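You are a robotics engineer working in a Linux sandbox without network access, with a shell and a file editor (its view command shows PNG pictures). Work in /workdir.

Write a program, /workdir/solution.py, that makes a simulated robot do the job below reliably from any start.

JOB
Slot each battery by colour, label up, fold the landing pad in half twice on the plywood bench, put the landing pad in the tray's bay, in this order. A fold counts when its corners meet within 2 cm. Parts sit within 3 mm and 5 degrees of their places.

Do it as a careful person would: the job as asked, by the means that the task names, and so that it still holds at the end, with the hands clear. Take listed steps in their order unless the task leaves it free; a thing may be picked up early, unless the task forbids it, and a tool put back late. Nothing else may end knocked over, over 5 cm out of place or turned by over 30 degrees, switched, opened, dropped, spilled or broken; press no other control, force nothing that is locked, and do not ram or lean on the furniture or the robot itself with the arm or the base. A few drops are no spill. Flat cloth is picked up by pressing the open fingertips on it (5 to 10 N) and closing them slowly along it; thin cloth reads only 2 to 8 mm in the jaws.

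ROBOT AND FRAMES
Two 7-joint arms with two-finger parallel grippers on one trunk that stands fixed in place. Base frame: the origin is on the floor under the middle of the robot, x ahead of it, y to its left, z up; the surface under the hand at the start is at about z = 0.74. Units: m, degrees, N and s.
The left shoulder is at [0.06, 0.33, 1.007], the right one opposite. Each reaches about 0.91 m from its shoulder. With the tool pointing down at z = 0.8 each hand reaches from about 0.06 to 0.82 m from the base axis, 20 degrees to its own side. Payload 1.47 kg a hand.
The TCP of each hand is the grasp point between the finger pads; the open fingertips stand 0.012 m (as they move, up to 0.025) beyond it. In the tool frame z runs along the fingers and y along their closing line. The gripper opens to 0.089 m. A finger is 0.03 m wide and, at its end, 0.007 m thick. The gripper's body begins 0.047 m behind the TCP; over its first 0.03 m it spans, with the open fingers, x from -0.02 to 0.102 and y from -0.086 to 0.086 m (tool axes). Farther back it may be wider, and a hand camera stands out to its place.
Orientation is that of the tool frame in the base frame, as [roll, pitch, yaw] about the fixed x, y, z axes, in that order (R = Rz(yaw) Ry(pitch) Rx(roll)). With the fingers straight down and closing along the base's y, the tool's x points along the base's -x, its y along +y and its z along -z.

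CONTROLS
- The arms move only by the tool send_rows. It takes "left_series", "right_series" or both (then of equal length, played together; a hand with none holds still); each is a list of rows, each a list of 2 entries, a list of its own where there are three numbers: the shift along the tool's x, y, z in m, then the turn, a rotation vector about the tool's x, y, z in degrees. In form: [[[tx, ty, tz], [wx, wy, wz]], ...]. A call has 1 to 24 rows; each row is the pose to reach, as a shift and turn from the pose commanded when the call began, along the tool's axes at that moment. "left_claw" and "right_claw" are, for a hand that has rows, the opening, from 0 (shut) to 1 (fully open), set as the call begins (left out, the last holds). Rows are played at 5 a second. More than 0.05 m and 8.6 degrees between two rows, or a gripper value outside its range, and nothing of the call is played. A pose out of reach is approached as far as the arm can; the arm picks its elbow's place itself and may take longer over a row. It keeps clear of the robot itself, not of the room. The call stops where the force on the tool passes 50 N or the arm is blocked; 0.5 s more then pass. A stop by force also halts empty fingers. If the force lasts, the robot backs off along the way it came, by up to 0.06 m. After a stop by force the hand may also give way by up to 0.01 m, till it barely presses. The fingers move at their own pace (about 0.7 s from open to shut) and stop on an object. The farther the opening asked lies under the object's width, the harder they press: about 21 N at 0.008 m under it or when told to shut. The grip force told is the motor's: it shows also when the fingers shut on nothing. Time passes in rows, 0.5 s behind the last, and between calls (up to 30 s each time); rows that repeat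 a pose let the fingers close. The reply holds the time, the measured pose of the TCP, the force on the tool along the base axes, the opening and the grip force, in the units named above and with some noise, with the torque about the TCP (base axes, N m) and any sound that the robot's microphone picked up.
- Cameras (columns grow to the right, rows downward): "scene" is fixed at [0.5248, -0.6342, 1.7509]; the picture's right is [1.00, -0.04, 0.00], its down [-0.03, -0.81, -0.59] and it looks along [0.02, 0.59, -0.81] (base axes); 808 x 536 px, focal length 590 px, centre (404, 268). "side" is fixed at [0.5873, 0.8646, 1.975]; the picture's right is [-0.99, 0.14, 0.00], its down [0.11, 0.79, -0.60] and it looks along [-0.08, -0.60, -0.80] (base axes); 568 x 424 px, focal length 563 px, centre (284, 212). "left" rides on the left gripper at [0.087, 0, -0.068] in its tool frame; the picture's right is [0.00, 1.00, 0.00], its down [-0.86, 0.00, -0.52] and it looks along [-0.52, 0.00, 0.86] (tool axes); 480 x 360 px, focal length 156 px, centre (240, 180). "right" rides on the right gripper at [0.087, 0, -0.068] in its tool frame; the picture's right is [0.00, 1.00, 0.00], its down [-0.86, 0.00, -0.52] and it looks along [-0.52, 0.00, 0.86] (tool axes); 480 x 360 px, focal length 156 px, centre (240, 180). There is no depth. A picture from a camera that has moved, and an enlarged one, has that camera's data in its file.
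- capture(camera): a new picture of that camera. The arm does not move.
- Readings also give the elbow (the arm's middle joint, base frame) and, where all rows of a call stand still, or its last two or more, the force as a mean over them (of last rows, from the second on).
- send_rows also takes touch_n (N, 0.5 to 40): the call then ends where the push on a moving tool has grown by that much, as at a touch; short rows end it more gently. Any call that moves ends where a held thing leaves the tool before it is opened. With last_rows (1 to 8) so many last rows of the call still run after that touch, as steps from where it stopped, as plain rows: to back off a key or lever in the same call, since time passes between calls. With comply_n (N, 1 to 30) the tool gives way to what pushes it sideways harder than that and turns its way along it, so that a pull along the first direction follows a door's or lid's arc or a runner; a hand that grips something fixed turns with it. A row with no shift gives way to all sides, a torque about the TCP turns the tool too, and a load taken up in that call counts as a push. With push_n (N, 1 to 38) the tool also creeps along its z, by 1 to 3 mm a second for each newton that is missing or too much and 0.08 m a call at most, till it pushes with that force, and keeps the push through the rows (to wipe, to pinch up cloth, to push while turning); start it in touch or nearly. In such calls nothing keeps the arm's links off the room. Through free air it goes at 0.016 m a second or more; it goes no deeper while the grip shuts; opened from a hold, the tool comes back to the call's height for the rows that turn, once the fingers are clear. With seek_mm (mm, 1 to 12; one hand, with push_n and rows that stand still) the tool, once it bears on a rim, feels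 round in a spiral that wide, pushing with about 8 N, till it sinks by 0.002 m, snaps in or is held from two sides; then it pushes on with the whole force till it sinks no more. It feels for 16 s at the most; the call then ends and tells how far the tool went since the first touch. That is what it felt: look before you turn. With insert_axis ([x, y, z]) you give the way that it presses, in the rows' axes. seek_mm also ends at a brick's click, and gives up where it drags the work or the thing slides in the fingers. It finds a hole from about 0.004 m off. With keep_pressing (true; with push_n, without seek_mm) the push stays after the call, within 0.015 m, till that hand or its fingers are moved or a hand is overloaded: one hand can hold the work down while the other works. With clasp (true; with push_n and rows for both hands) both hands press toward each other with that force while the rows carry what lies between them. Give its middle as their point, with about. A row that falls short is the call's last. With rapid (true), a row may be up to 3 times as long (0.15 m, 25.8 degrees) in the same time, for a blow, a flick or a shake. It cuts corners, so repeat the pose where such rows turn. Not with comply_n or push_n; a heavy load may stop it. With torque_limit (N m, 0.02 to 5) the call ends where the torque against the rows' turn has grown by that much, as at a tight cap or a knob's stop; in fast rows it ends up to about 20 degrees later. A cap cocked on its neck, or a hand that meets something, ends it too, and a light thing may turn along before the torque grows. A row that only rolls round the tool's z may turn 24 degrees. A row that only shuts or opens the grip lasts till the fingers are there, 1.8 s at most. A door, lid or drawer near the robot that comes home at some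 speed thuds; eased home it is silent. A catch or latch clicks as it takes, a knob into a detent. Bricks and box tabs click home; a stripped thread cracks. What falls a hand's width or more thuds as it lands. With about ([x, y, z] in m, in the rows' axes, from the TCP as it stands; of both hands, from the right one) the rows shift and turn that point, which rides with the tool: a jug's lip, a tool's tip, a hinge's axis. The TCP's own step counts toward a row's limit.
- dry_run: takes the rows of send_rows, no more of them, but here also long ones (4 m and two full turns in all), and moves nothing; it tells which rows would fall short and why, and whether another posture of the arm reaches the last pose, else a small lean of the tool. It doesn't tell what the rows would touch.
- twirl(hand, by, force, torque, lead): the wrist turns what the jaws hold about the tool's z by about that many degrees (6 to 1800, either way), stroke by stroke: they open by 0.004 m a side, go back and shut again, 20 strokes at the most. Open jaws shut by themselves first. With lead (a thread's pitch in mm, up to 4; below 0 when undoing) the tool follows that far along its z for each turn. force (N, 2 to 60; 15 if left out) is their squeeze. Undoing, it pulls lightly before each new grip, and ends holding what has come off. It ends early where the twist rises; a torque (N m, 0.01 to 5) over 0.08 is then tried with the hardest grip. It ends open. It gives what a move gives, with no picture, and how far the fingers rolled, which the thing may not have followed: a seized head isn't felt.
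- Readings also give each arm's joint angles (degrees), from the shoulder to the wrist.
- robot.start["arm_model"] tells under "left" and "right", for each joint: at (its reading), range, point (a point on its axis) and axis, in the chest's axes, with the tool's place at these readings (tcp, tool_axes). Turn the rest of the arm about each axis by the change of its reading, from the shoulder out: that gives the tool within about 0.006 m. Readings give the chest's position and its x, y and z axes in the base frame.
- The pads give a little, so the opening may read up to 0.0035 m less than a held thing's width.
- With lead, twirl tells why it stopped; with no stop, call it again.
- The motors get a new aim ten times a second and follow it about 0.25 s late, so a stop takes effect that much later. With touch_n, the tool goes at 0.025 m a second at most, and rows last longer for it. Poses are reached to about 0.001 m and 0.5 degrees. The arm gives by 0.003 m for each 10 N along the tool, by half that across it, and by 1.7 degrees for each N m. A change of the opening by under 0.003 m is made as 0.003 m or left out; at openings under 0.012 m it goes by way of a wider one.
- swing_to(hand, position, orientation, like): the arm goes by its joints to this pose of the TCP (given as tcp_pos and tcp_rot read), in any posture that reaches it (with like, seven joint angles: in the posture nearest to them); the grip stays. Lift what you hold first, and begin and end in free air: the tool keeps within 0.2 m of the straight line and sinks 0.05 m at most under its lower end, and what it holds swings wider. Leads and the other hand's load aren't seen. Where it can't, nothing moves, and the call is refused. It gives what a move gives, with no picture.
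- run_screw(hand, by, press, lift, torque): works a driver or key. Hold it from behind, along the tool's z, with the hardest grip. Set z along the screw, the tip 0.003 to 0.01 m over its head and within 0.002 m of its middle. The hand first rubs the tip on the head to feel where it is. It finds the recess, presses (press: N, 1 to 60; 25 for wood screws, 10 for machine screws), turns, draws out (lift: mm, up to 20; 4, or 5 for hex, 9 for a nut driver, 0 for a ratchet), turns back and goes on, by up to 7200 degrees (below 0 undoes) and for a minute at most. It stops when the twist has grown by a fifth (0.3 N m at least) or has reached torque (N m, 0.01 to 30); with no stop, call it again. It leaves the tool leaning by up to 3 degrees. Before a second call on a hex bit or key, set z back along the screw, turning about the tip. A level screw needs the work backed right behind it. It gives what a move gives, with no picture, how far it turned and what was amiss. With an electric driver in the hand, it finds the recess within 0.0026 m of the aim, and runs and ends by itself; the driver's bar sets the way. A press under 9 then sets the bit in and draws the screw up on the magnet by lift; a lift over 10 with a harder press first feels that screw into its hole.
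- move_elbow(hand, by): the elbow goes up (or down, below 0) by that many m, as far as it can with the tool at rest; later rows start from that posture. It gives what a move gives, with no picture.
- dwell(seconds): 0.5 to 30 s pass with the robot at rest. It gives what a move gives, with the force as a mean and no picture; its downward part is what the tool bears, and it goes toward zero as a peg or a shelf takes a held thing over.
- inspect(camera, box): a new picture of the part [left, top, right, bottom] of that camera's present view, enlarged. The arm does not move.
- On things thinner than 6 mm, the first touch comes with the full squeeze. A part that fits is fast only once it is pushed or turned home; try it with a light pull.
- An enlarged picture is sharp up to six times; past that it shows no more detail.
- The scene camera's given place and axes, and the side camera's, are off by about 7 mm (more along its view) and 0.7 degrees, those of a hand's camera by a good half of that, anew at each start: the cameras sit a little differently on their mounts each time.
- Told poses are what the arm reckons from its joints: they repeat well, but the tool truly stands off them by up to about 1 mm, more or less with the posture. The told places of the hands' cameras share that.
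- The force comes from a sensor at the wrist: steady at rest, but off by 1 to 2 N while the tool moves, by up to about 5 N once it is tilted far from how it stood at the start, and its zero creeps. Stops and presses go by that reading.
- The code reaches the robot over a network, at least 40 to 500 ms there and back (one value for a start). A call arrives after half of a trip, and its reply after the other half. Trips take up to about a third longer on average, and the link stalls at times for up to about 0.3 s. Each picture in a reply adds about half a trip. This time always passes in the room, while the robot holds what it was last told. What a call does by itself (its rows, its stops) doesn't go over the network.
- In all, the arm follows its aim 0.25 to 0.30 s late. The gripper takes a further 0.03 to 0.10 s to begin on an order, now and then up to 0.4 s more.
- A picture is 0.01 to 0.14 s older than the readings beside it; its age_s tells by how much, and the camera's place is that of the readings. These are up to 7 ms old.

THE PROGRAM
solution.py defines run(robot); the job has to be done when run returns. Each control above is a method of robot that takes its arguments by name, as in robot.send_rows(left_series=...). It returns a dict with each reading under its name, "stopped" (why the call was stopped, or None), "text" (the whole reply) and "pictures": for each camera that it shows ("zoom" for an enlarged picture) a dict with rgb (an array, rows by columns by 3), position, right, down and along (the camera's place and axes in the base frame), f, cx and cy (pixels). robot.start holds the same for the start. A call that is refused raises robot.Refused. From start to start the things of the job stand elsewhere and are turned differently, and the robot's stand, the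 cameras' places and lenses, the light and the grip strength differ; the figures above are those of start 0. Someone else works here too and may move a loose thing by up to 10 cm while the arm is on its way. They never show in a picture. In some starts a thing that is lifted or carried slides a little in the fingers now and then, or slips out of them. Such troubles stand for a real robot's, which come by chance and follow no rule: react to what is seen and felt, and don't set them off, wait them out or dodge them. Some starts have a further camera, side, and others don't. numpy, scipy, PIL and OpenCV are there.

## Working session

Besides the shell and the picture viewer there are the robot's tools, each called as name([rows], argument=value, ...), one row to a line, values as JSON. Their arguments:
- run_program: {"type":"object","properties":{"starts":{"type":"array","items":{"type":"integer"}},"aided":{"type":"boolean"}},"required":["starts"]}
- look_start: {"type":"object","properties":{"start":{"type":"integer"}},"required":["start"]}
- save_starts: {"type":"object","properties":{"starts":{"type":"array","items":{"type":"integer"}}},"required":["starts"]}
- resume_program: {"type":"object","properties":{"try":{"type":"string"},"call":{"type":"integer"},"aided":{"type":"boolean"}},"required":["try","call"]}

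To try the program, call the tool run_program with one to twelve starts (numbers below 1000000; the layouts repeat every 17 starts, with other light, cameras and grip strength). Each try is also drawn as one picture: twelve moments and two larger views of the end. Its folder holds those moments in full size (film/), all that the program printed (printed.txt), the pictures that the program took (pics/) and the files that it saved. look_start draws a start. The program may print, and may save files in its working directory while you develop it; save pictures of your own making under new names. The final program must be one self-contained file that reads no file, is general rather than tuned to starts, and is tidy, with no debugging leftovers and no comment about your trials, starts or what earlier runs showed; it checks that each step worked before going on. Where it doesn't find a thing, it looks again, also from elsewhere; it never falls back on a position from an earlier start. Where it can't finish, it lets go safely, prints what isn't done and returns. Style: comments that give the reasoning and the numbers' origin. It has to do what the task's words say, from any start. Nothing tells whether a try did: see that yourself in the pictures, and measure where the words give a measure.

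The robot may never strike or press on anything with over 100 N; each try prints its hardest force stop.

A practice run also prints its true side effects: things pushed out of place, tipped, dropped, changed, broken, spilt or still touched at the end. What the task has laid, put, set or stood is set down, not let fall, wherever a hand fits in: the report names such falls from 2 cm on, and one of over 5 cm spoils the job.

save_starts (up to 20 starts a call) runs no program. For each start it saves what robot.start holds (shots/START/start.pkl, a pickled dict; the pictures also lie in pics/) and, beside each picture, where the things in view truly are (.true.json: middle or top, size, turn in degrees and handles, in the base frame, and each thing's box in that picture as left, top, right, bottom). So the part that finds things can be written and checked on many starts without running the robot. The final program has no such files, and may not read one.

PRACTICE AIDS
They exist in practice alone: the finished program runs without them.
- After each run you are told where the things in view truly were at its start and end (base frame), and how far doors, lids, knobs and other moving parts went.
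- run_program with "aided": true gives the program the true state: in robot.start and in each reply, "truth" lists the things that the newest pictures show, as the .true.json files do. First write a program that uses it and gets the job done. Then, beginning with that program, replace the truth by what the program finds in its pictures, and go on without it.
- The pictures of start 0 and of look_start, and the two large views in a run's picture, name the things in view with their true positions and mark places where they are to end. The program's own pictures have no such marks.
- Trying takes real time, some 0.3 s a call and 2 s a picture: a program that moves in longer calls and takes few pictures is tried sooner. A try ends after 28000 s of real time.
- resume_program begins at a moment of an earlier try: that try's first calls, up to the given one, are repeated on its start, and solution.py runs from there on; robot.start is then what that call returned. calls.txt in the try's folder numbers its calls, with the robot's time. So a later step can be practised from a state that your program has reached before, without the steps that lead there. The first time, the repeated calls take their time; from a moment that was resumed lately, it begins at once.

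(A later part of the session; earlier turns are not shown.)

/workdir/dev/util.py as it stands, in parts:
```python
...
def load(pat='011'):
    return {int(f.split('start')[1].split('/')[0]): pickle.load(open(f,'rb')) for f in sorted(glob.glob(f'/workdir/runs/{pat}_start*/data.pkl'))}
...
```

```bash
cd /workdir && cat src/e_pad.py
```

```text
# ---------------------------------------------------------------- the landing pad

Outline = namedtuple("Outline", "points middle size turn area")

PINCH = 0.04         # opening for a pinch; wider ones bunch the cloth, which jams in the jaws
PINCHED_HEM = 0.036  # the cloth that such a pinch gathers between the hem and the fingertips
ONE_PLY = 0.0008     # empty jaws read 0, and 1.5 mm or more with cloth
WAD = 0.0065         # more than the plies of a flat pinch read
JUT = 0.02           # corners stick out straight by this much; from 3 cm on they droop
SCOOP = 0.065        # opening in which the upper finger clears the pad as the lower one rises
SLANT = 35           # lean for laying cloth down; beyond 45 the gripper's body meets the bench
CREEP = 0.005        # plies follow this far when the finger is drawn out from under them
# The pad is folded askew by this much, so that only its right corner comes to the bench's edge.
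SKEW = -30
# Places of the left camera, 0.38 m over the bench, from which to see the pad's near edge.
PAD_SURVEY = [(0.68, 0.2), (0.6, 0.3), (0.7, 0.38), (0.68, 0.02), (0.5, 0.15)]
# The fingertips' way in the first fold: (ahead of where the lower hem is to lie, over the bench).
# The pad hangs 25 mm clear. It is drawn away from the robot as it touches down, so that its hem
# trails flat and isn't tucked under; then the hands come back over the part that lies.
HANG = (-0.03, PAD + 0.025)
TOUCH_DOWN = [(-0.02, 0.323), (0.08, 0.29), (0.15, 0.24)]
DRAPE = [(0.29, 0.09), (0.24, 0.11), (0.2, 0.105)]


def turn_of(left, right):
    """By how much the line between two points is turned from the base's y axis."""
    return heading_of(left - right) - 90


def outline_in(view, floor=BENCH):
    """The largest orange patch, laid on a floor; None if there is none."""
    plane = np.array([0, 0, floor + 0.001, 0, 0])
    rgb, points = view.plan(plane, (0.17, 1.0), (-0.8, 0.7), 0.0015)
    # The chroma of plywood is about (0.2, -0.35), of the dark floor (0.5, -0.8), of the pad
    # (0.9, -1.2), which glare can pale.
    c, red = chroma(rgb), rgb[..., 0]
    least = np.interp(red, (90, 140), (0.72, 0.52))
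    orange = (c[..., 0] > least) & (c[..., 1] < -0.55) & (red > 75)
    white = (c[..., 1] > -0.16) & (rgb[..., 2] > 135)
    # No white print is over 45 mm from orange; growing the mask bridges its blurred border.
    mask = np.uint8(orange | white & (cv2.dilate(np.uint8(orange), np.ones((61, 61))) > 0))
    parts = cv2.connectedComponents(cv2.dilate(mask, np.ones((7, 7))))[1] * mask
    counts = np.bincount(parts.ravel(), minlength=2)[1:]
    if counts.max() < 200:
        return None
    points = points[parts == 1 + counts.argmax()][:, :2]
    hull = cv2.convexHull(points.astype(np.float32))
    middle, _, angle = cv2.minAreaRect(hull)
    turn = wrapped(angle, 90)
    return Outline(points, np.array(middle), np.ptp(points @ frame(turn).T, axis=0), turn,
                   cv2.contourArea(hull))


def corner(outline, heading):
    """The outline's farthest point toward a heading."""
    return outline.points[np.argmax(outline.points @ unit(heading))]


def square_corner(outline, heading):
    """Where two sides meet. That also places a corner that hangs out of sight over an edge."""
    near = outline.points[np.linalg.norm(outline.points - corner(outline, heading), axis=1) < 0.12]
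    axes = frame(heading - 45)
    return (near @ axes.T).max(axis=0) @ axes


def corner_near(arms, hand, expected, heading, floor=BENCH):
    """A corner of the pad, in an enlarged picture; None if it isn't about where expected."""
    outline = outline_in(arms.look(hand, np.r_[expected, floor], 0.05), floor)
    if outline is not None:
        near = outline.points[np.abs(outline.points - expected).max(axis=1) < 0.045]
        if len(near):
            seen = corner(outline._replace(points=near), heading)
            if np.linalg.norm(seen - expected) < 0.025:
                return seen
    return None


def check_fold(outline, size):
    """A folded pad is a full rectangle of this size, and 7 mm more for its blurred border."""
    if (np.abs(np.sort(outline.size) - np.sort(size) - 0.007).max() > 0.03
            or outline.area < 0.85 * np.prod(outline.size)):
        raise Unfinished("the landing pad's corners don't meet")


def look_down(arms, hand, near, yaw, floor=BENCH):
    """The folded pad's outline, seen from straight above; searched for if it isn't near."""
    for spot in [near] + [np.subtract(place, (0.08, 0)) for place in PAD_SURVEY]:
        for _ in range(3):
            # The camera sees 40 degrees toward the fingers but only 18 the other way.
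            place = np.r_[np.minimum(spot - 0.06 * unit(yaw), (0.76, 1)), BENCH + 0.33]
            arms.travel(hand, within_reach(hand, camera_at(place, yaw)), HOVER,
                        opening=FULL_OPENING)
            outline = outline_in(arms.look(hand), floor)
            if outline is None:
                break
            if np.linalg.norm(outline.middle - spot) < 0.04:
                return outline
            spot = outline.middle
    raise Unfinished("I can't find the landing pad")


def pat(arms, hand, xy, yaw, floor=BENCH):
    """Press the cloth flat at one place. Its plies rub, so it mostly stays down."""
    pose = leaned(hand, hand_pose(xy, floor + TIP, yaw))
    arms.travel(hand, at_height(pose, pose[2] + 0.035), pose[2] + 0.06, opening=0)
    arms.move(hand, pose, step=0.006, touch_n=3)
    arms.move(hand, at_height(pose, pose[2] + 0.06), step=0.02)


def press(arms, hand, pose, width, force, rows=3):
    """Set the opening while the fingertips keep pressing on the cloth, at the pose's place."""
    rise = tips_at(width) - tips_at(arms.width(hand))
    arms.play({hand: [at_height(pose, arms.aims[hand][2] + rise)] * rows}, {hand: width},
              push_n=force)
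    arms.aims[hand][2] = arms.pose(hand)[2]


def slide(arms, hand, *path, floor=BENCH):
    """Press the open fingertips on the pad and move it like a card, along (xy, yaw) stops.

    The wide stance turns the pad along with the hand; 5 N are enough for the fingers to grip it.
    """
    opening, force = 0.08, 5
    height = floor + tips_at(opening) + 0.005
    poses = [leaned(hand, hand_pose(xy, height, yaw)) for xy, yaw in path]
    arms.travel(hand, at_height(poses[0], poses[0][2] + 0.035), HOVER, opening=opening)
    arms.move(hand, poses[0], step=0.01)
    press(arms, hand, poses[0], opening, force)
    sunk = poses[0][2] - arms.aims[hand][2]
    arms.move(hand, *[at_height(pose, pose[2] - sunk) for pose in poses[1:]], step=0.015,
              push_n=force)
    arms.aims[hand][2] = arms.pose(hand)[2]
    arms.move(hand, at_height(arms.aims[hand], HOVER), step=0.02)


def slide_corner(arms, hand, tip, heading, goal, new_heading):
    """Slide the pad, which lies toward heading from a corner, so that the corner is at goal."""
    stops = [(tip, heading), (goal + 0.04 * unit(new_heading), new_heading), (goal, new_heading)]
    if np.linalg.norm(tip - goal) < 0.06:
        del stops[1]
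    # The fingertips press 5 and 13 cm from the corner, so both stay over the bench.
    slide(arms, hand, *[(xy + 0.09 * unit(way), way + 90 * SIDE[hand]) for xy, way in stops])


def follow(arms, stations, step=0.025):
    """Take both hands through a list of {hand: pose}."""
    arms.go({hand: [poses[hand] for poses in stations] for hand in SIDE}, step)


def holding(arms, *hands):
    return min(arms.width(hand) for hand in hands) > ONE_PLY


def pinch(arms, hand, pose, sweep):
    """Press the open fingertips on the cloth with 7 N and close them slowly.

    Meanwhile the hand shifts by sweep: half the opening keeps one finger where it is. There is no
    step between 14 mm and shut, because the jaws reach narrow openings by way of wider ones.
    """
    arms.move(hand, pose, at_height(pose, BENCH + tips_at(PINCH) + 0.005), step=0.02)
    for width in (PINCH, 0.031, 0.023, 0.014, 0):
        end = pose + np.r_[np.multiply(sweep, 1 - width / PINCH), np.zeros(4)]
        press(arms, hand, end, width, 7, rows=3 if width in (PINCH, 0) else 1)
    # Jaws that stop on a wad hold only the plies in it. Eased and shut again, they flatten it.
    for _ in range(3):
        if arms.width(hand) > WAD:
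            press(arms, hand, end, 0.014, 3, rows=2)
            press(arms, hand, end, 0, 3)


def pinch_corner(arms, hand, tip, heading, offset, yaw, sweep=(0.0, 0.0)):
    """Pinch the pad at an offset from its corner that points toward heading, and lift it 2 cm."""
    for _ in range(4):
        arms.travel(hand, hand_pose(tip + offset, 0.83, yaw), HOVER, opening=PINCH)
        seen = corner_near(arms, hand, tip, heading)
        tip = tip if seen is None else seen
        pinch(arms, hand, hand_pose(tip + offset, 0.8, yaw), sweep)
        arms.move(hand, at_height(arms.aims[hand], BENCH + TIP + 0.02), step=0.02)
        if holding(arms, hand):
            return
        release(arms, hand)
    raise Unfinished("I can't pinch up the landing pad")


def release(arms, hand):
    """Let go of a pinch just over the bench, and lift the hand off the cloth."""
    arms.play({hand: [arms.aims[hand]] * 3}, {hand: 0.035})
    arms.move(hand, at_height(arms.aims[hand], HOVER), step=0.02)


def bench_edge(arms):
    """The x of the bench's near edge, which runs square to the robot."""
    for y in (-0.07, -0.17, 0.03):
        arms.travel("right", camera_at(np.array([0.3, y + 0.05, BENCH + 0.3]), -90), HOVER)
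        spot = np.array([0.27, y, BENCH, 0, 0])
        view = arms.look("right", spot, (0.11, 0.04))
        rgb, points = view.plan(spot, (-0.1, 0.1), (-0.03, 0.03), 0.001)
        # The floor and the robot's stand are less than half as bright as plywood.
        profile = np.nanmedian(rgb[..., 1], axis=1)
        dark = np.flatnonzero(profile < 0.65 * np.nanmedian(profile[-40:]))
        if len(dark) > 10:
            arms.park("right")
            return points[dark.max(), 0, 0]
    raise Unfinished("I can't make out the bench's edge")


class Hold(namedtuple("Hold", "hand root heading roll", defaults=[-90])):
    """Cloth held by its faces: it leaves the fingertips at root and runs on toward heading.

    The hand's yaw is heading + roll. A roll of 90 has the other finger underneath.
    """

    def pose(self, back, height, slant, width=0.004):
        """The hand leaning toward the heading, the lower fingertip behind and above the root."""
        pose = hand_pose(self.root - back * unit(self.heading), BENCH + height,
                         self.heading + self.roll, leaning(slant, self.heading))
        pose[:3] -= attitude(pose).apply([0, unit(self.roll)[1] * width / 2, tips_at(width)])
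        return leaned(self.hand, pose)


def shows_cloth(arms, hand, xy):
    """Whether there is cloth on the bench at a point."""
    outline = outline_in(arms.look(hand, np.r_[xy, BENCH], 0.05))
    return outline is not None and np.linalg.norm(outline.points - xy, axis=1).min() < 0.006


def take_corners(arms, hand, pad, heading, goal, new_heading, one_ply=False):
    """Slide the pad till a corner juts over the bench's edge; take all its plies by their faces.

    A pinch would crease the corner, and could leave a ply behind. The pad lies toward heading
    from the corner, and is turned to new_heading; goal is on the edge.
    Returns the hold, how deep the corner lies in the jaws, and the pad's outline as it lay.
    """
    wanted = JUT + 0.004 * one_ply   # one ply is taken short of the edge, so it juts out more
    aim, yaw = goal - wanted * unit(new_heading), 90 * SIDE[hand] - 90
    for _ in range(8):
        heading += wrapped(pad.turn + 45 - heading, 90)
        tip, square = corner(pad, heading + 180), square_corner(pad, heading + 180)
        if tip[0] < goal[0] + 0.005 and square[0] < tip[0] - 0.02:
            tip = square   # the corner hangs down over the edge
        hold = Hold(hand, tip + (goal[0] - tip[0]) / unit(heading)[0] * unit(heading), heading)
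        if np.linalg.norm(tip - aim) < 0.015:
            arms.travel(hand, hold.pose(0.04, 0.03, 28, SCOOP), HOVER, opening=SCOOP)
            sag = 0.006 if one_ply else 0.003
            seen = corner_near(arms, hand, tip, heading + 180, BENCH - sag)
            tip = tip if seen is None else seen
            jut = (goal[0] - tip[0]) / unit(heading)[0]
            hold = hold._replace(root=tip + jut * unit(heading))
            if abs(jut - wanted) < 0.005:
                # A stack slides up the advancing finger; one ply would stick to it and buckle.
                depth = jut - finger_gap(hold) * one_ply
                hold = hold._replace(root=tip + depth * unit(heading))
                if scoop_up(arms, hold, jut, jut - depth):
                    return hold, depth, pad
                lay_down(arms, hold, SLANT)
                pad = look_down(arms, hand, pad.middle, yaw)
                continue
        slide_corner(arms, hand, tip, heading, aim, new_heading)
        near = aim + (pad.middle - tip) @ frame(new_heading - heading)
        pad, heading = look_down(arms, hand, near, yaw), new_heading
    raise Unfinished("I can't take hold of the landing pad's corners")


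def finger_gap(hold):
    """How near the fingertip's middle can come to the bench's edge, with 5 mm to spare."""
    return 0.005 + FINGER / 2 * abs(np.tan(np.radians(hold.heading)))


def scoop_up(arms, hold, jut, short):
    """Bring the lower finger up under the jutting corner and shut the jaws. True if all came.

    The hold's root is short of the bench's edge by so much.
    """
    hand, depth, gap = hold.hand, jut - short, finger_gap(hold) - short
    arms.move(hand, hold.pose(depth + 0.01, 0.004, 28, SCOOP),
              hold.pose(depth - 0.006, -0.024, 28, SCOOP), step=0.01)
    # The lowest ply may jut out less than the rest, so the fingertip rises right by the edge.
    arms.move(hand, hold.pose(gap + 0.001, -0.018, 35, SCOOP), hold.pose(gap, -0.002, 40, SCOOP),
              hold.pose(max(gap - 0.001, 0), 0.006, 45, SCOOP), hold.pose(0, 0.005, 45, SCOOP),
              step=0.005)
    for width in (0.04, 0.02, 0):
        arms.play({hand: [hold.pose(0, 0.005, 45, width)] * 2}, {hand: width})
    # Lifted a little, the corner shows whether a ply has stayed behind.
    arms.move(hand, hold.pose(-0.03, 0.045, SLANT), step=0.015)
    left_behind = hold.root - 0.008 * unit(hold.heading)
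    return holding(arms, hand) and not shows_cloth(arms, hand, left_behind)


def lay_down(arms, hold, slant, height=0.017):
    """Open the jaws just over the place, and draw the lower finger out from under the cloth."""
    hand = hold.hand
    arms.move(hand, hold.pose(0, height, slant), step=0.006)
    arms.play({hand: [hold.pose(0, height, slant, width) for width in (0.012, 0.022, 0.022)]},
              {hand: 0.022})
    arms.move(hand, hold.pose(0.03, height + 0.04, slant, 0.022),
              hold.pose(0.03, 0.1, slant, 0.022), step=0.01)


def near_corners(arms):
    """The left and the right end of the spread pad's edge toward the robot."""
    for place in PAD_SURVEY:
        arms.travel("left", camera_at(np.r_[place, BENCH + 0.38], 180), 1.0, opening=FULL_OPENING)
        outline = outline_in(arms.look("left"))
        if outline is not None:
            corners = corner(outline, 135), corner(outline, -135)
            if abs(np.linalg.norm(np.subtract(*corners)) - PAD) < 0.025:
                return corners
    raise Unfinished("I can't make out the landing pad's corners")


def take_near_corners(arms, goal):
    """Take the spread pad's right near corner by its faces, and pinch up the left one.

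    Returns how deep the right one lies in the jaws, and how far apart the two are held.
    """
    heading = SKEW + 45
    aim = goal - JUT * unit(heading)
    # The left hand, which reaches the pad, brings it to the right one.
    for _ in range(3):
        left, right = near_corners(arms)
        slide_corner(arms, "left", right, turn_of(left, right) + 45, aim, heading)
        arms.park("left")
        pad = look_down(arms, "right", aim + PAD / np.sqrt(2) * unit(heading), -180)
        if np.linalg.norm(corner(pad, heading + 180) - aim) < 0.2:
            break
        arms.park("right")
    hold, depth, pad = take_corners(arms, "right", pad, heading, goal, heading, one_ply=True)
    arms.move("right", hold.pose(0, 0.007, 45), step=0.015)
    turn = hold.heading - 45
    x, y = frame(turn)
    # The outer finger stands on the bench and scoops the hem up, flush with the pad's side.
    pinch_corner(arms, "left", corner(pad, turn + 135), turn + 135, 0.015 * x - FINGER / 2 * y,
                 270 + turn)
    return depth, np.linalg.norm(arms.aims["left"][:2] - hold.root)


def drape(arms, hem, span):
    """Hang the held pad up and lay its lower half on the bench. Returns the two lying corners."""
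    x, y = frame(SKEW)

    def station(ahead, height):
        root = hem + ahead * x - span / 2 * y
        left = hand_pose(root + span * y, BENCH + TIP + height, 270 + SKEW)
        return {"left": leaned("left", left),
                "right": Hold("right", root, SKEW + 45).pose(0, height, 0)}

    follow(arms, [station(0.04, 0.115)], 0.03)
    for _ in range(4):
        follow(arms, [station(*HANG)], 0.03)
        arms.robot.dwell(seconds=1)
        follow(arms, [station(*place) for place in TOUCH_DOWN], 0.012)
        follow(arms, [station(*place) for place in DRAPE], 0.02)
        outlines = [outline_in(arms.look(hand)) for hand in SIDE]
        if None in outlines or not holding(arms, *SIDE):
            raise Unfinished("the landing pad slipped")
        # The held part is in the air and seems too wide; 150 degrees picks the lying corner.
        corners = np.array([corner(outline, SKEW + 150 * side)
                            for outline, side in zip(outlines, SIDE.values())])
        # A tuck shortens the hem or pulls one end of it ahead: then hang the pad up again.
        if (abs(np.linalg.norm(corners[0] - corners[1]) - PAD) < 0.008
                and abs(turn_of(*corners) - SKEW) < 4):
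            break
        follow(arms, [station(0.12, 0.235)])
    return corners


def fold_toward_robot(arms, edge, tray):
    """The first fold. Returns the outline of the strip that it makes.

    The pad is hung up by its near corners, which also lets a turned-over corner fall open, draped
    on the bench, and the held corners are laid on the other two.
    """
    # Turned by SKEW, the pad reaches 0.17 m to the right of its near corner: keep it off the tray.
    depth, span = take_near_corners(arms, np.array([edge, min(tray.pose[1] + 0.43, 0.11)]))
    corners = drape(arms, np.array([edge + 0.02, -0.01]) + PAD / 2 * unit(SKEW + 90), span)
    turn = turn_of(*corners)
    x, y = frame(turn)
    # The pinched hem stands up in the jaws, and falls out toward the robot as they open.
    left = corners[0] + PINCHED_HEM * x - FINGER / 2 * y
    right = Hold("right", corners[1] + depth * unit(turn + 45), turn + 45)

    def station(ahead, height):
        return {"left": hand_pose(left + ahead * x, BENCH + TIP + height, 270 + turn),
                "right": right._replace(root=right.root + ahead * x).pose(0, height, SLANT)}

    follow(arms, [station(0.03, 0.058), station(0, 0.03)])
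    follow(arms, [station(0, 0.017)], 0.006)
    release(arms, "left")
    lay_down(arms, right, SLANT)
    arms.park("right")
    for tip, side in zip(corners, (1, -1)):
        pat(arms, "left", tip + 0.016 * unit(turn - 45 * side), 90 + turn)
    return look_down(arms, "left", corners.mean(axis=0) + PAD / 4 * x, 180)


def fold_to_left(arms, strip, edge):
    """The second fold. Returns the outline of the square that it makes.

    The left hand carries the strip's two right corners to its two left ones, and the right hand
    carries the end of the first fold alongside, so that the strip doesn't twist.
    """
    hold, depth, strip = take_corners(arms, "left", strip, SKEW + 45, np.array([edge, -0.025]),
                                      SKEW + 45)
    arms.move("left", hold.pose(0, 0.007, 45), step=0.015)
    turn = hold.heading - 45
    x, y = frame(turn)
    tip, target = hold.root - depth * unit(hold.heading), corner(strip, turn + 135)
    # The inner finger stays where it is set down, so that the pinch doesn't drag the strip.
    pinch_corner(arms, "right", corner(strip, turn - 45), turn - 45, -0.016 * x + 0.015 * y,
                 turn - 180, PINCH / 2 * y)
    first = dict(arms.aims)

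    def landing():
        # The target is the outer one of the two corners below, so aim a little inside it.
        root = target + depth * unit(turn - 45) + 0.004 * x - 0.002 * y
        return Hold("left", root, turn - 45, 90)

    def station(part, rise):
        """Both hands when a part of the way is done, on an arc that rises by so much."""
        spine = target + (first["right"][:2] - tip) @ x * x - 0.04 * y
        last = {"left": landing().pose(0, 0.033, SLANT),
                "right": hand_pose(spine, BENCH + TIP + 0.035, turn - 180)}
        return {hand: first[hand] + part * (last[hand] - first[hand]) + (0, 0, rise, 0, 0, 0)
                for hand in SIDE}

    follow(arms, [station(0.05, 0.025), station(0.25, 0.07), station(0.5, 0.08),
                  station(0.75, 0.058)], 0.02)
    seen = corner_near(arms, "left", target, turn + 135)
    target = target if seen is None else seen
    follow(arms, [station(1, 0)], 0.02)
    follow(arms, [dict(station(1, -0.013), left=landing().pose(0, 0.017, SLANT))], 0.006)
    release(arms, "right")
    lay_down(arms, landing(), SLANT)
    arms.park("right")
    pat(arms, "left", target + 0.02 * unit(turn - 45), turn + 45)
    pad = look_down(arms, "left", target + PAD / 4 * (x - y), 180)
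    arms.park("left")
    return pad


def lay_in_bay(arms, tray, pad, edge):
    """Carry the folded pad by its four corners, and draw it into the bay so that it trails flat."""
    hold, depth, _ = take_corners(arms, "right", pad, SKEW - 45, np.array([edge, 0.0]), 0)
    diagonal = PAD / np.sqrt(2)
    heading, middle = tray.pose[3] - 45, point_on(tray.pose, BAY_X)[:2]
    # The bends of the folds take up about 2 cm of the diagonal.
    end = Hold("right", middle - ((diagonal - 0.02) / 2 - depth - CREEP) * unit(heading), heading)
    floor = BAY_FLOOR - BENCH
    touching = floor + diagonal - depth
    high = POCKET_FLOOR + PACK[2] - BENCH + diagonal - depth + 0.025   # 25 mm over the packs
    arms.move("right", hold.pose(-0.12, 0.17, 15), hold.pose(-0.18, high, 0), step=0.02)
    arms.move("right", end.pose(-0.275, high, 0), step=0.03)
    # The lowest corner touches down in the bay's far corner, and trails from there.
    arms.move("right", end.pose(-0.275, touching + 0.02, 0), end.pose(-0.195, touching - 0.02, 0),
              end.pose(-0.07, floor + 0.08, 20), end.pose(-0.035, floor + 0.025, 20),
              end.pose(0, floor + 0.017, 20), step=0.015)
    lay_down(arms, end, 20, floor + 0.017)
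    pad = look_down(arms, "right", middle, -180, BAY_FLOOR)
    pat(arms, "right", corner(pad, heading + 180) + 0.02 * unit(heading), heading - 90, BAY_FLOOR)


def check_bay(arms, tray):
    """See that all of the pad lies inside the bay; if not, slide it to the bay's middle."""
    middle = point_on(tray.pose, BAY_X)[:2]
    for _ in range(3):
        pad = look_down(arms, "right", middle, -180, BAY_FLOOR)
        if (np.abs((pad.points - middle) @ frame(tray.pose[3]).T) < np.divide(BAY, 2)).all():
            return check_fold(pad, (PAD / 2, PAD / 2))
        slide(arms, "right", (pad.middle, -180), (middle, -180), floor=BAY_FLOOR)
    raise Unfinished("the landing pad isn't all inside the bay")
```

```bash
cd /workdir && cat src/f_main.py; cat dev/dr.py; cat dev/d.sh; cat dev/r.sh; cat dev/trace.py; cat dev/wrap.py; ls runs | tail -20
```

```text
# ---------------------------------------------------------------- the job

def stand_clear(arms):
    """Set down whatever the hands still hold, and take them away from the work."""
    held = [hand for hand in SIDE
            if arms.reply[hand + "_finger_force"] > 2 and arms.width(hand) > ONE_PLY]
    if held:
        down = {hand: [at_height(arms.aims[hand], BENCH + 0.035)] for hand in held}
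        arms.go(down, 0.01, touch_n=3)
    for hand in held:
        let_go(arms, hand, arms.width(hand))
    for hand in SIDE:
        arms.park(hand)


def run(robot):
    arms = Arms(robot)
    todo = ["slotting the packs", "the first fold", "the second fold", "laying the pad in the bay"]
    try:
        arms.swing("left", hand_pose((0.36, 0.45), 1.0, 90))
        tray = slot_packs(arms, find_tray(arms))
        todo.pop(0)
        edge = bench_edge(arms)
        strip = fold_toward_robot(arms, edge, tray)
        check_fold(strip, (PAD, PAD / 2))
        todo.pop(0)
        square = fold_to_left(arms, strip, edge)
        check_fold(square, (PAD / 2, PAD / 2))
        todo.pop(0)
        tray = refind_tray(arms, tray)
        lay_in_bay(arms, tray, square, edge)
        check_bay(arms, refind_tray(arms, tray))
    except Exception as trouble:   # whatever it is, the hands must not stay in the work
        print(f"Stopped: {trouble}. Not done: {', '.join(todo)}.")
    try:
        stand_clear(arms)
    except robot.Refused as trouble:
        print("The hands could not be taken clear:", trouble)
_ci = carry_and_insert
DROPPED = {}
def carry_and_insert(arms, tray, slot, held):
    if slot in DROPPED: return _ci(arms, tray, slot, held)
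    xs = [-0.029, -0.024, -0.019, -0.012, -0.003, 0.011, 0.017, 0.024]
    k = (KEY * 3 + slot * 2 + (slot // 2)) % 8; DROPPED[slot] = xs[k]
    over = held.hand_for(seated(tray.pose, slot, CARRY_FLOOR))
    lane = hand_pose(point_on(tray.pose, LANE_X, SLOT_Y[slot]), over[2], over[3])
    start = at_height(arms.aims["right"], max(over[2], arms.aims["right"][2] + 0.02))
    corner = hand_pose((lane[0], start[1]), start[2], lane[3])
    there = hand_pose(point_on(tray.pose, xs[k], SLOT_Y[slot]), over[2], over[3] + (KEY % 3 - 1) * 4)
    if arms.move("right", start, corner, lane, there, step=0.03): return False
    arms.play({'right': [there] * 3}, {'right': 0.085})
    arms.move('right', at_height(there, 0.85)); arms.set_opening('right', 0)
    log('@@ DROP', slot, xs[k], state(arms, slot)); return False
def state(arms, slot):
    arms.robot.capture(camera='right'); t = true(('green', 'pink', 'white', 'blue')[slot])
    return t and (mm(t['centre']), t['yaw'], t['tilt'])
_fa = find_again
def find_again(arms, tray, slot, labels):
    _fa(arms, tray, slot, labels); log('@@ again', state(arms, slot))
_ft = find_tumbled
def find_tumbled(arms, near, known):
    r = _ft(arms, near, known); PROXY.pics[-PROXY.n] = dict(where='args', near=near, known=known, mount=arms.mounts['right'], gains=arms.gains['right'], truth=PROXY.truth)
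    log('@@ tumbled', None if r is None else (mm(point_on(r, -LABEL_OFFSET, 0, -PACK[2] / 2)), r[3:].round().tolist())); return r
def DEV(robot):
    global KEY
    arms = Arms(robot); robot.capture(camera='scene'); PROXY.start['truth'] = PROXY.truth
    KEY = int(round(true('green')['centre'][0] * 1000))
    arms.swing("left", hand_pose((0.36, 0.45), 1.0, 90))
    slot_packs(arms, find_tray(arms))
TRIES = 22
#!/bin/bash
for d in /workdir/runs/$1_start*; do echo "== $d"; grep -E "@@|swing_to|>> (take|carry|bring|is_slotted True|look_closely None)" $d/log.txt | cut -c1-130 | sed -E 's/  */ /g; s/>> //; s/carry_and_insert/ci/; s/look_closely/lc/; s/@@ //; s/, /,/g; s/.*swing_to.*/SWING/' | tr '\n' '|' | cut -c1-3000; echo; done
#!/bin/bash
/workdir/dev/q.sh $1 4000 | sed -E 's/#[0-9]+ [0-9.]+ +\[([a-z_]+)[^|]*held thing[^|]*/SLIP(\1) /g; s/ top [0-9]+//g; s/  +/ /g' | cut -c1-${2:-1000}; cat /workdir/runs/$1_*/printed.txt
def _short(v):
    if isinstance(v, View): return 'View'
    if isinstance(v, np.ndarray): return str(v) if v.size < 30 else f'arr{v.shape}'
    if isinstance(v, (Arms,)): return ''
    if isinstance(v, dict): return '{'+', '.join(f'{k}: {_short(x)}' for k, x in v.items())+'}'
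    if type(v).__name__ == 'Tray': return 'Tray'+_short(v.pose)
    if isinstance(v, (list, tuple)): return '('+', '.join(_short(x) for x in v[:8])+')'
    if isinstance(v, float): return f'{v:.4f}'
    return str(v)[:80]
def _trace(name, owner=None):
    g = globals()
    if owner is None and name not in g: return
    f = getattr(owner, name) if owner else g[name]
    def w(*a, **k):
        r = f(*a, **k); log('  >>', name, _short(r)); return r
    w.__name__ = name
    setattr(owner, name, w) if owner else g.__setitem__(name, w)
for _n in TRACE if 'TRACE' in globals() else ('find_tray survey calibrate look_closely choose_grip take bring_nearer carry_and_insert is_slotted refind_tray'.split()): _trace(_n)
if 'TRACE' not in globals():
    _fit = Mark.fit
    def _fit2(self, view, pose, *a, **k):
        r = _fit(self, view, pose, *a, **k); log('     fit', 'L' if self is LABEL else 'S', (r[0]-pose)[:5]*[1e3,1e3,1e3,1,1], r[1]); return r
    Mark.fit = _fit2


# ======================= dev wrapper (not part of the final program)
import pickle as _pk, traceback as _tb, builtins as _bi
np.set_printoptions(precision=4, suppress=True, linewidth=220)
_LOG = open('log.txt', 'w')
def log(*a):
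    _bi.print(*a, file=_LOG); _LOG.flush()
class _Proxy:
    def __init__(s, robot):
        s._r = robot; s.start = dict(robot.start); s.Refused = robot.Refused; s.n = 0; s.pics = {}; s.truth = robot.start.get('truth')
    def __getattr__(s, name):
        def call(**kw):
            import sys
            f = sys._getframe(1); chain = []
            while f and f.f_code.co_name != 'run' and len(chain) < 8:
                chain.append(f.f_code.co_name); f = f.f_back
            r = getattr(s._r, name)(**kw); s.n += 1
            if 'truth' in r: s.truth = r['truth']
            where = '<'.join(c for c in chain if c not in ('play', 'go', 'move', 'travel', 'w', 'slot_one', 'slot_packs'))
            if r.get('pictures'):
                for k, p in r['pictures'].items(): s.pics[s.n] = dict(pic=p, cam=kw.get('camera'), truth=r.get('truth'), where=where)
                log(f'#{s.n} {name} {kw} [{where}]')
            elif 'time_s' in r:
                hs = [h for h in ('left', 'right') if h+'_series' in kw or kw.get('hand') == h]
                opt = {k: (round(v, 2) if isinstance(v, float) else v) for k, v in kw.items() if not k.endswith('series') and k not in ('like', 'position', 'orientation', 'hand')}
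                log(f"#{s.n} {r['time_s']} {name if name != 'send_rows' else ''} [{where}] {opt}", *[f"{h[0]}: {r[h+'_tcp_pos']} {r[h+'_tcp_rot']} F{r[h+'_ft_force']} w{r[h+'_grip_width']}/{r[h+'_finger_force']}" for h in hs], ('STOP ' + str(r['stopped'])[11:75]) if r['stopped'] else '', r.get('sound', '') or '')
                if 'sound' in r['text']: log('      SOUND', [t for t in r['text'].split(chr(10)) if 'sound' in t])
            return r
        return call
def true(name):
    for t in PROXY.truth or []:
        if t['name'].startswith(name): return t
_run = run
def run(robot):
    global PROXY
    PROXY = _Proxy(robot)
    try:
        (DEV if 'DEV' in globals() else _run)(PROXY)
    except BaseException:
        log(_tb.format_exc()); _bi.print(_tb.format_exc()[-150:])
    finally:
        _pk.dump(PROXY.pics, open('pics.pkl', 'wb'))
097_start205
097_start206
097_start207
097_start208
097_start209
097_start210
097_start211
098_start200
098_start202
098_start204
098_start205
098_start207
098_start211
099_start0
099_start1
099_start12
099_start3
100_start2
100_start29
100_start3
```

```bash
cd /workdir && grep -n -A1 ASTRAY runs/100_start2/log.txt | cut -c1-250 | head -60; python - <<'E'
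import pickle,glob
f=sorted(glob.glob('/workdir/shots/*/start.pkl'))[0]
s=pickle.load(open(f,'rb'))
for j in s['arm_model']['right']['joints'] if 'joints' in s['arm_model']['right'] else s['arm_model']['right'].items(): print(j)
E
```

```text
293:@@ ASTRAY right 203 ['travel', 'look_closely'] [-2, -9, 1] [0.0, 0.0, 0.0]
294-   joints [175.0, -78.0, -92.2, 66.9, -77.8, 92.4, -14.4]
--
303:@@ ASTRAY right 206 ['travel', 'take'] [-2, -9, 38] [2.0, 0.0, 0.0]
304-   joints [175.2, -79.4, -90.3, 66.7, -79.8, 93.6, -13.7]
--
306:@@ ASTRAY right 207 ['travel', 'take'] [0, 0, -107] [-0.0, -0.0, 0.0]
307-   joints [175.4, -77.6, -92.5, 66.6, -77.4, 92.5, -14.0]
--
392:@@ ASTRAY right 279 ['let_go', 'turn_label_up'] [0, 0, -14] [-0.0, 0.0, 0.0]
393-   joints [-157.8, 76.9, 64.3, 166.5, -143.0, 16.0, 34.8]
--
397:@@ ASTRAY right 281 ['travel', 'refind_tray'] [-112, -122, -86] [-90.0, -0.0, -58.0]
398-   joints [-157.8, 77.1, 64.2, 166.4, -143.2, 15.9, 34.7]
--
400:@@ ASTRAY right 282 ['travel', 'refind_tray'] [0, 0, -124] [0.0, 0.0, -0.0]
401-   joints [-157.8, 77.0, 64.2, 166.4, -143.2, 15.9, 34.7]
('at', [80.28, -32.12, -46.63, 120.47, -22.93, 83.38, -138.8])
('range', [[-175.0, 175.0], [-116.0, 118.0], [-175.0, 175.0], [-3.0, 181.0], [-175.0, 175.0], [-95.0, 178.0], [-175.0, 175.0]])
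('point', [[0.06, -0.33, 0.0], [0.06, -0.33, 0.0], [0.0337, -0.4835, 0.2482], [0.0765, -0.4599, 0.2673], [0.3586, -0.2532, 0.2989], [0.3586, -0.2532, 0.2989], [0.4158, -0.2031, 0.2019]])
('axis', [[0.0, 0.0, 1.0], [-0.9857, 0.1688, 0.0], [-0.0897, -0.5241, 0.8469], [-0.5729, 0.7228, 0.3865], [0.7477, 0.6541, -0.1148], [-0.6585, 0.7526, -0.0005], [0.0006, -0.0001, -1.0]])
('slides', [False, False, False, False, False, False, False])
('tcp', [0.4159, -0.2032, 0.0522])
('tool_axes', [[-1.0, 0.0003, -0.0006], [0.0003, 1.0, -0.0001], [0.0006, -0.0001, -1.0]])
```

```bash
cd /workdir && sed -n 270,320p runs/100_start2/log.txt | cut -c1-260; echo ......; sed -n 355,415p runs/100_start2/log.txt | cut -c1-260; cat dev/y0.py | head -50
```

```text
#189 283.4  [set_opening<take<DEV] {'right_claw': 0.0} r: [0.4302, -0.387, 0.7818] [180.0, 0.2, 90.2] F[0.4, -0.3, 0.5] w0.034/27.6  
  >> take True
#190 284.8  [carry_and_insert<carry_and_insert] {} r: [0.4307, -0.3875, 0.8247] [180.0, 0.2, 89.7] F[0.2, 0.0, -0.9] w0.034/27.7  
#191 capture {'camera': 'right'} [look<look<carry_and_insert<carry_and_insert<DEV]
#192 inspect {'camera': 'right', 'box': [111, 132, 365, 323]} [look<look<carry_and_insert<carry_and_insert<DEV]
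     fit L [-0.8895  0.6576  0.      0.      0.    ] 5
#193 286.8  [carry_and_insert<carry_and_insert] {} r: [0.5375, -0.3876, 0.8164] [179.9, 0.2, 89.7] F[0.1, -0.1, -0.7] w0.034/28.0  
#194 capture {'camera': 'right'} [look<look<carry_and_insert<carry_and_insert<DEV]
#195 inspect {'camera': 'right', 'box': [110, 132, 363, 322]} [look<look<carry_and_insert<carry_and_insert<DEV]
     fit L [-0.1747 -0.0864  0.      0.      0.    ] 6
     fit S [-0.2768  0.3442  0.      0.      0.    ] 13
#196 288.1  [carry_and_insert<carry_and_insert] {} r: [0.5373, -0.3878, 0.8166] [180.0, 0.2, 89.7] F[0.0, 0.1, -0.7] w0.034/28.0  
#197 290.6  [carry_and_insert<carry_and_insert] {'touch_n': 3} r: [0.5375, -0.3874, 0.7975] [179.9, 0.2, 89.7] F[0.6, 0.0, 0.5] w0.034/27.6 STOP row 8 (right hand): the force on the tool changed by as much as  
#198 291.6  [set_opening<let_go<carry_and_insert<carry_and_insert] {'right_claw': 0.51} r: [0.5375, -0.3878, 0.7975] [-180.0, -0.3, 90.2] F[0.2, -0.4, 0.5] w0.0452/0.0  
#199 292.7  [let_go<carry_and_insert<carry_and_insert] {} r: [0.5374, -0.3879, 0.8499] [-180.0, -0.3, 90.2] F[0.1, -0.2, 0.4] w0.0452/0.0  
  >> carry_and_insert True
#200 294.1  [look_closely] {'right_claw': 0.54} r: [0.5371, -0.3879, 0.8662] [-180.0, -0.3, 90.2] F[0.1, 0.1, 0.4] w0.0483/0.0  
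#201 capture {'camera': 'right'} [look<look_closely<DEV]
#202 inspect {'camera': 'right', 'box': [168, 126, 309, 232]} [look<look_closely<DEV]
     fit L [ 0.1568 -0.9189 -1.8027 -2.3905  0.1515] 16
  >> look_closely [  0.5369  -0.3941   0.7872 269.6095   0.1515]
  >> is_slotted True
#203 298.6  [look_closely] {'right_claw': 0.54} r: [0.6126, 0.0318, 0.8514] [-179.8, -0.3, 76.4] F[0.2, -0.2, 0.4] w0.0483/0.0  
@@ ASTRAY right 203 ['travel', 'look_closely'] [-2, -9, 1] [0.0, 0.0, 0.0]
   joints [175.0, -78.0, -92.2, 66.9, -77.8, 92.4, -14.4]
#204 capture {'camera': 'right'} [look<look_closely<DEV]
#205 inspect {'camera': 'right', 'box': [144, 103, 313, 230]} [look<look_closely<DEV]
     fit L [ 0.1822 -0.7483 -1.6939 -2.2146  0.2295] 16
     fit L [ 0.3015  1.1476  0.     -0.0057  0.    ] 16
  >> look_closely [  0.613    0.0368   0.773  253.7797   0.    ]
  >> is_slotted False
  >> choose_grip (0, (right, [   0.6146    0.0421    0.782  -106.2203    0.       -0.    ], 0.0340))
#206 301.0  [take] {'right_claw': 0.54} r: [0.6126, 0.0332, 0.8504] [-179.8, -0.3, 75.9] F[0.5, -0.2, 0.3] w0.0483/0.0  
@@ ASTRAY right 206 ['travel', 'take'] [-2, -9, 38] [2.0, 0.0, 0.0]
   joints [175.2, -79.4, -90.3, 66.7, -79.8, 93.6, -13.7]
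#207 301.8  [take] {} r: [0.6125, 0.0329, 0.8534] [-179.8, -0.2, 75.9] F[0.5, 0.1, 0.7] w0.0483/0.1  
@@ ASTRAY right 207 ['travel', 'take'] [0, 0, -107] [-0.0, -0.0, 0.0]
   joints [175.4, -77.6, -92.5, 66.6, -77.4, 92.5, -14.0]
#208 305.9 swing_to [swing<take<DEV] {} r: [0.6146, 0.0422, 0.9602] [179.9, -0.1, 73.6] F[0.2, -0.1, 0.8] w0.0483/0.0  
#209 307.4  [take] {} r: [0.6142, 0.042, 0.8116] [-179.7, 0.0, 74.1] F[0.1, -0.3, 0.4] w0.0483/0.0  
#210 309.5  [take<DEV] {'touch_n': 4} r: [0.6139, 0.0415, 0.7819] [-179.8, 0.0, 74.1] F[0.0, -0.4, 0.8] w0.0483/0.0  
#211 310.5  [set_opening<take<DEV] {'right_claw': 0.0} r: [0.614, 0.0415, 0.7821] [-179.8, 0.0, 74.1] F[-0.1, -0.2, 0.7] w0.034/27.8  
  >> take True
#212 316.1  [carry_and_insert<DEV] {} r: [0.4311, -0.403, 0.8256] [-179.8, 0.1, 89.8] F[0.4, -0.1, -0.7] w0.034/28.0  
#213 317.7  [carry_and_insert<DEV] {} r: [0.4868, -0.4613, 0.8252] [179.9, 0.0, 90.2] F[0.0, -0.4, -0.9] w0.034/28.5  
#214 319.4  [carry_and_insert<DEV] {'right_claw': 0.96} r: [0.487, -0.461, 0.8256] [179.8, 0.0, 90.2] F[0.1, 0.0, 0.3] w0.0853/0.1  
#215 320.2  [carry_and_insert<DEV] {} r: [0.4864, -0.4619, 0.8503] [179.8, 0.0, 90.2] F[0.0, -0.1, 0.3] w0.0853/0.0  
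#216 321.7  [set_opening<carry_and_insert<DEV] {'right_claw': 0.0} r: [0.4866, -0.4621, 0.8503] [-180.0, 0.1, 90.0] F[0.3, 0.1, 0.5] w0.0/20.3  
#217 capture {'camera': 'right'} [state<carry_and_insert<DEV]
@@ DROP 3 -0.019 ([473, -460, 757], -90.0, 90)
  >> carry_and_insert False
......
#247 384.5  [find_tumbled<find_tumbled<find_again<find_again] {'right_claw': 1.0} r: [0.3965, -0.4658, 0.8594] [179.8, 0.0, -180.0] F[0.3, 0.0, 0.7] w0.0884/0.1  
#248 capture {'camera': 'right'} [look<find_tumbled<find_tumbled<find_again<find_again<DEV]
#249 inspect {'camera': 'right', 'box': [168, 174, 308, 279]} [look<find_tumbled<find_tumbled<find_again<find_again<DEV]
#250 387.6  [find_tumbled<find_tumbled<find_again<find_again] {'right_claw': 1.0} r: [0.4233, -0.4037, 0.8598] [-179.9, -0.1, 135.0] F[0.0, -0.2, 0.4] w0.0884/0.0  
#251 capture {'camera': 'right'} [look<find_tumbled<find_tumbled<find_again<find_again<DEV]
#252 inspect {'camera': 'right', 'box': [159, 157, 320, 278]} [look<find_tumbled<find_tumbled<find_again<find_again<DEV]
#253 390.0  [find_tumbled<find_tumbled<find_again<find_again] {'right_claw': 1.0} r: [0.4868, -0.3772, 0.8595] [-179.8, -0.1, 89.8] F[0.7, -0.4, 0.6] w0.0884/0.0  
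#254 capture {'camera': 'right'} [look<find_tumbled<find_tumbled<find_again<find_again<DEV]
#255 inspect {'camera': 'right', 'box': [169, 173, 310, 279]} [look<find_tumbled<find_tumbled<find_again<find_again<DEV]
#256 392.3  [find_tumbled<find_tumbled<find_again<find_again] {'right_claw': 1.0} r: [0.5504, -0.4037, 0.8599] [-179.8, 0.0, 44.8] F[0.1, 0.0, 0.6] w0.0884/0.0  
#257 capture {'camera': 'right'} [look<find_tumbled<find_tumbled<find_again<find_again<DEV]
#258 inspect {'camera': 'right', 'box': [159, 157, 320, 278]} [look<find_tumbled<find_tumbled<find_again<find_again<DEV]
#259 394.8  [find_tumbled<find_tumbled<find_again<find_again] {'right_claw': 1.0} r: [0.5764, -0.4667, 0.8601] [179.8, 0.1, 0.1] F[0.1, 0.1, 0.4] w0.0884/0.0  
#260 capture {'camera': 'right'} [look<find_tumbled<find_tumbled<find_again<find_again<DEV]
#261 inspect {'camera': 'right', 'box': [167, 172, 308, 278]} [look<find_tumbled<find_tumbled<find_again<find_again<DEV]
#262 397.1  [find_tumbled<find_tumbled<find_again<find_again] {'right_claw': 1.0} r: [0.5506, -0.5305, 0.8595] [179.9, 0.0, -44.9] F[0.4, -0.2, 0.3] w0.0884/0.1  
#263 capture {'camera': 'right'} [look<find_tumbled<find_tumbled<find_again<find_again<DEV]
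#264 inspect {'camera': 'right', 'box': [158, 158, 319, 278]} [look<find_tumbled<find_tumbled<find_again<find_again<DEV]
#265 399.4  [find_tumbled<find_tumbled<find_again<find_again] {'right_claw': 1.0} r: [0.4865, -0.5567, 0.8593] [-179.7, -0.1, -90.1] F[0.4, -0.1, 0.2] w0.0884/0.0  
#266 capture {'camera': 'right'} [look<find_tumbled<find_tumbled<find_again<find_again<DEV]
#267 inspect {'camera': 'right', 'box': [168, 174, 309, 279]} [look<find_tumbled<find_tumbled<find_again<find_again<DEV]
#268 401.8  [find_tumbled<find_tumbled<find_again<find_again] {'right_claw': 1.0} r: [0.4228, -0.5314, 0.8599] [-180.0, 0.3, -135.0] F[0.2, -0.1, 0.3] w0.0884/0.2  
#269 capture {'camera': 'right'} [look<find_tumbled<find_tumbled<find_again<find_again<DEV]
#270 inspect {'camera': 'right', 'box': [159, 158, 320, 278]} [look<find_tumbled<find_tumbled<find_again<find_again<DEV]
     fit L [-3.5469 -0.1355  4.887   5.5808  0.    ] 12
     fit L [-6.0874  7.3301 10.3787  4.2199  0.    ] 12
     fit L [ -5.9202 -12.5601  11.1622   5.1312   0.    ] 13
@@ tumbled ([472, -461, 755], [270.0, 0.0, 88.0])
#271 412.8  [turn_label_up<find_again<find_again] {'right_claw': 0.78} r: [0.4496, -0.4938, 0.8546] [-179.7, 0.0, 32.8] F[0.3, 0.1, -0.1] w0.0683/0.1  
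#272 419.8  [turn_label_up<find_again<find_again] {'right_claw': 0.78} r: [0.4723, -0.4605, 0.8107] [179.6, 0.0, 179.7] F[0.7, -0.3, 0.7] w0.0683/0.0  
#273 422.1  [turn_label_up<find_again<find_again] {'touch_n': 4} r: [0.4714, -0.461, 0.7746] [179.7, 0.0, 179.6] F[0.6, 0.2, 0.3] w0.0683/0.1  
#274 423.7  [set_opening<turn_label_up<find_again<find_again<DEV] {'right_claw': 0.0} r: [0.4715, -0.461, 0.7747] [179.7, 0.0, 179.6] F[0.3, 0.0, 0.5] w0.0619/28.2  
#275 429.1  [turn_label_up<find_again<find_again] {} r: [0.391, -0.4613, 0.8214] [-179.8, 0.0, 55.3] F[0.2, 0.1, -1.1] w0.0619/28.4  
#276 434.2  [turn_label_up<find_again<find_again] {} r: [0.3739, -0.4608, 0.7955] [-179.3, -58.0, -0.7] F[0.0, -2.9, -1.4] w0.0619/27.5  
#277 436.3  [turn_label_up<find_again<find_again] {'touch_n': 3} r: [0.3741, -0.4604, 0.7725] [179.6, -58.1, 0.3] F[0.2, -3.1, 0.4] w0.0619/27.5 STOP row 7 (right hand): the force on the tool changed by as much as  
#278 437.4  [set_opening<let_go<turn_label_up<find_again<find_again] {'right_claw': 0.82} r: [0.3741, -0.4603, 0.7725] [179.6, -58.1, 0.3] F[-0.1, -2.7, -0.5] w0.0731/0.0  
#279 438.4  [let_go<turn_label_up<find_again<find_again] {} r: [0.3744, -0.4601, 0.8362] [179.7, -58.0, 0.2] F[-0.2, -2.7, -0.4] w0.0731/0.0  
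@@ ASTRAY right 279 ['let_go', 'turn_label_up'] [0, 0, -14] [-0.0, 0.0, 0.0]
   joints [-157.8, 76.9, 64.3, 166.5, -143.0, 16.0, 34.8]
#280 capture {'camera': 'right'} [state<find_again<DEV]
@@ again ([376, -461, 756], 90.0, 0)
#281 439.4  [refind_tray<DEV] {} r: [0.3743, -0.4605, 0.8364] [179.6, -58.1, 0.2] F[-0.1, -2.9, -0.5] w0.0731/0.0  
@@ ASTRAY right 281 ['travel', 'refind_tray'] [-112, -122, -86] [-90.0, -0.0, -58.0]
   joints [-157.8, 77.1, 64.2, 166.4, -143.2, 15.9, 34.7]
#282 440.3  [refind_tray<DEV] {} r: [0.3742, -0.4605, 0.8364] [179.6, -58.1, 0.3] F[-0.1, -2.8, -0.1] w0.0731/0.2  
@@ ASTRAY right 282 ['travel', 'refind_tray'] [0, 0, -124] [0.0, 0.0, -0.0]
   joints [-157.8, 77.0, 64.2, 166.4, -143.2, 15.9, 34.7]
#283 445.1 swing_to [swing<refind_tray<DEV] {} r: [0.4861, -0.3384, 0.9597] [179.9, 0.2, 89.9] F[0.4, -0.1, 0.4] w0.0731/0.1  
#284 446.2  [refind_tray<DEV] {} r: [0.4853, -0.3385, 0.9222] [-179.9, -0.3, 89.9] F[0.3, 0.1, 0.4] w0.0731/0.0  
#285 capture {'camera': 'right'} [look<refind_tray<DEV]
#286 inspect {'camera': 'right', 'box': [59, 0, 466, 305]} [look<refind_tray<DEV]
     fit S [-0.357  -0.3119  0.     -0.4747  0.    ] 42
  >> refind_tray Tray[ 0.5463 -0.3336  0.77   -0.5049  0.    ]
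#287 449.4  [look_closely] {'right_claw': 0.54} r: [0.3747, -0.4665, 0.8499] [180.0, -0.3, 89.9] F[0.2, 0.1, 0.2] w0.0483/0.1  
#288 capture {'camera': 'right'} [look<look_closely<DEV]
#289 inspect {'camera': 'right', 'box': [164, 114, 311, 225]} [look<look_closely<DEV]
     fit L [-0.1093 -0.9675 -0.8383  2.0527 -0.0577] 16
     fit L [0.0053 0.4681 0.     0.0286 0.    ] 16
  >> look_closely [ 0.375  -0.4553  0.773  90.0813  0.    ]
  >> is_slotted False
  >> choose_grip (0, (right, [  0.375   -0.4609   0.782  -89.9187   0.       0.    ], 0.0340))
mm = lambda p: (np.array(p) * 1000).round().astype(int).tolist()
def corners_now(arms, cam='scene'):
    if 'truth' not in PROXY.start: return None
    for c in (cam, 'left', 'right'):
        arms.robot.capture(camera=c); t = true('landing')
        if t is not None: return np.array(t['own_corners'])
def padlog(arms, tag, cam='scene'):
    C = corners_now(arms, cam); t = true('landing')
    if C is None: return
    D = lambda a, b, n=3: round(1000 * np.linalg.norm((C[a] - C[b])[:n]))
    turn = SKEW if D(2, 3) > 100 or C[3, 1] > 0.15 else 45 + np.degrees(np.arctan2(*(np.array(t['centre'][:2]) - C[:, :2].mean(axis=0))[::-1]))
    r = lambda v: (1000 * np.r_[frame(turn) @ v[:2], v[2]]).round().astype(int).tolist()
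    if D(2, 3) > 100: log('@@', tag, 'R', r(C[1] - C[2]), 'L', r(C[0] - C[3]))
    else: log('@@', tag, *[f'C{k} {r(C[k] - C[3])}' for k in (0, 1, 2)], 'MAX', max(D(a, b) for a in range(4) for b in range(4)), 'top', round(1000 * (t['top_z'] - BENCH)))
    return C
def _after(name, tag):
    f = globals()[name]
    def w(arms, *a, **k):
        r = f(arms, *a, **k); padlog(arms, tag); return r
    globals()[name] = w
for _n, _t in dict(fold_toward_robot='F1', fold_to_left='F2', lay_in_bay='BAY').items(): _after(_n, _t)
_pinch = pinch
def pinch(arms, hand, *a, **k):
    _pinch(arms, hand, *a, **k); log('@@ w', round(1000 * arms.width(hand), 1))
def quick(robot):
    arms, start = resumed(robot)
    arms.swing("left", hand_pose((0.36, 0.45), 1.0, 90)); arms.swing("right", hand_pose((0.36, -0.35), 1.0, -90))
    t = true('grey')['centre']
    P = [true(n) for n in ('pink', 'blue')]
    for k, p in enumerate(P):
        yaw = -90 + wrapped(p['yaw'] - 90, 180)
        g = Grip('right', leaned('right', hand_pose(p['centre'], BENCH + 0.036, yaw)), 0.034)
        arms.travel('right', at_height(g.pose, 0.82), HOVER, opening=0.07); arms.move('right', g.pose); arms.set_opening('right', 0)
        arms.travel('right', hand_pose((0.36 + 0.07 * k, t[1] - 0.1), BENCH + 0.038, -90), 0.84); let_go(arms, 'right', 0.04)
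    return arms, start, Tray(np.array([t[0] - 0.164, t[1], FOAM, 0, 0]), None)
def depths(arms, hand, ks):
    C = corners_now(arms, hand)
    if C is None: return ''
    p = arms.pose(hand); d = attitude(p).inv().apply(C[ks] - p[:3])
    return [mm([TIP - v[2], v[0]]) for v in d]
_scoop = scoop_up
def scoop_up(arms, hold, jut, short):
    C = corners_now(arms, hold.hand)
    ks = [] if C is None else [k for k in range(4) if np.linalg.norm(C[k, :2] - hold.root) < 0.06]
    tj = '' if C is None else [mm([(hold.root - C[k, :2]) @ unit(hold.heading), C[k, 2] - BENCH]) for k in ks]
    r = _scoop(arms, hold, jut, short); log('@@ d', mm(jut - short), tj if len(ks) == 1 else '', 'sw', round(1000 * arms.width(hold.hand), 1), '' if r else 'MISS', depths(arms, hold.hand, ks)); return r
_drape = drape
def drape(arms, hem, span):
    n = PROXY.n; a = _drape(arms, hem, span); n = PROXY.n - n; C = corners_now(arms, 'left')
    log('@@ drape', n, 'len', mm(np.linalg.norm(a[0] - a[1])), 'turn', round(turn_of(*a)), *([] if C is None else ['err', mm(a[0] - C[3, :2]), mm(a[1] - C[2, :2]), depths(arms, 'right', [1])])); return a
```

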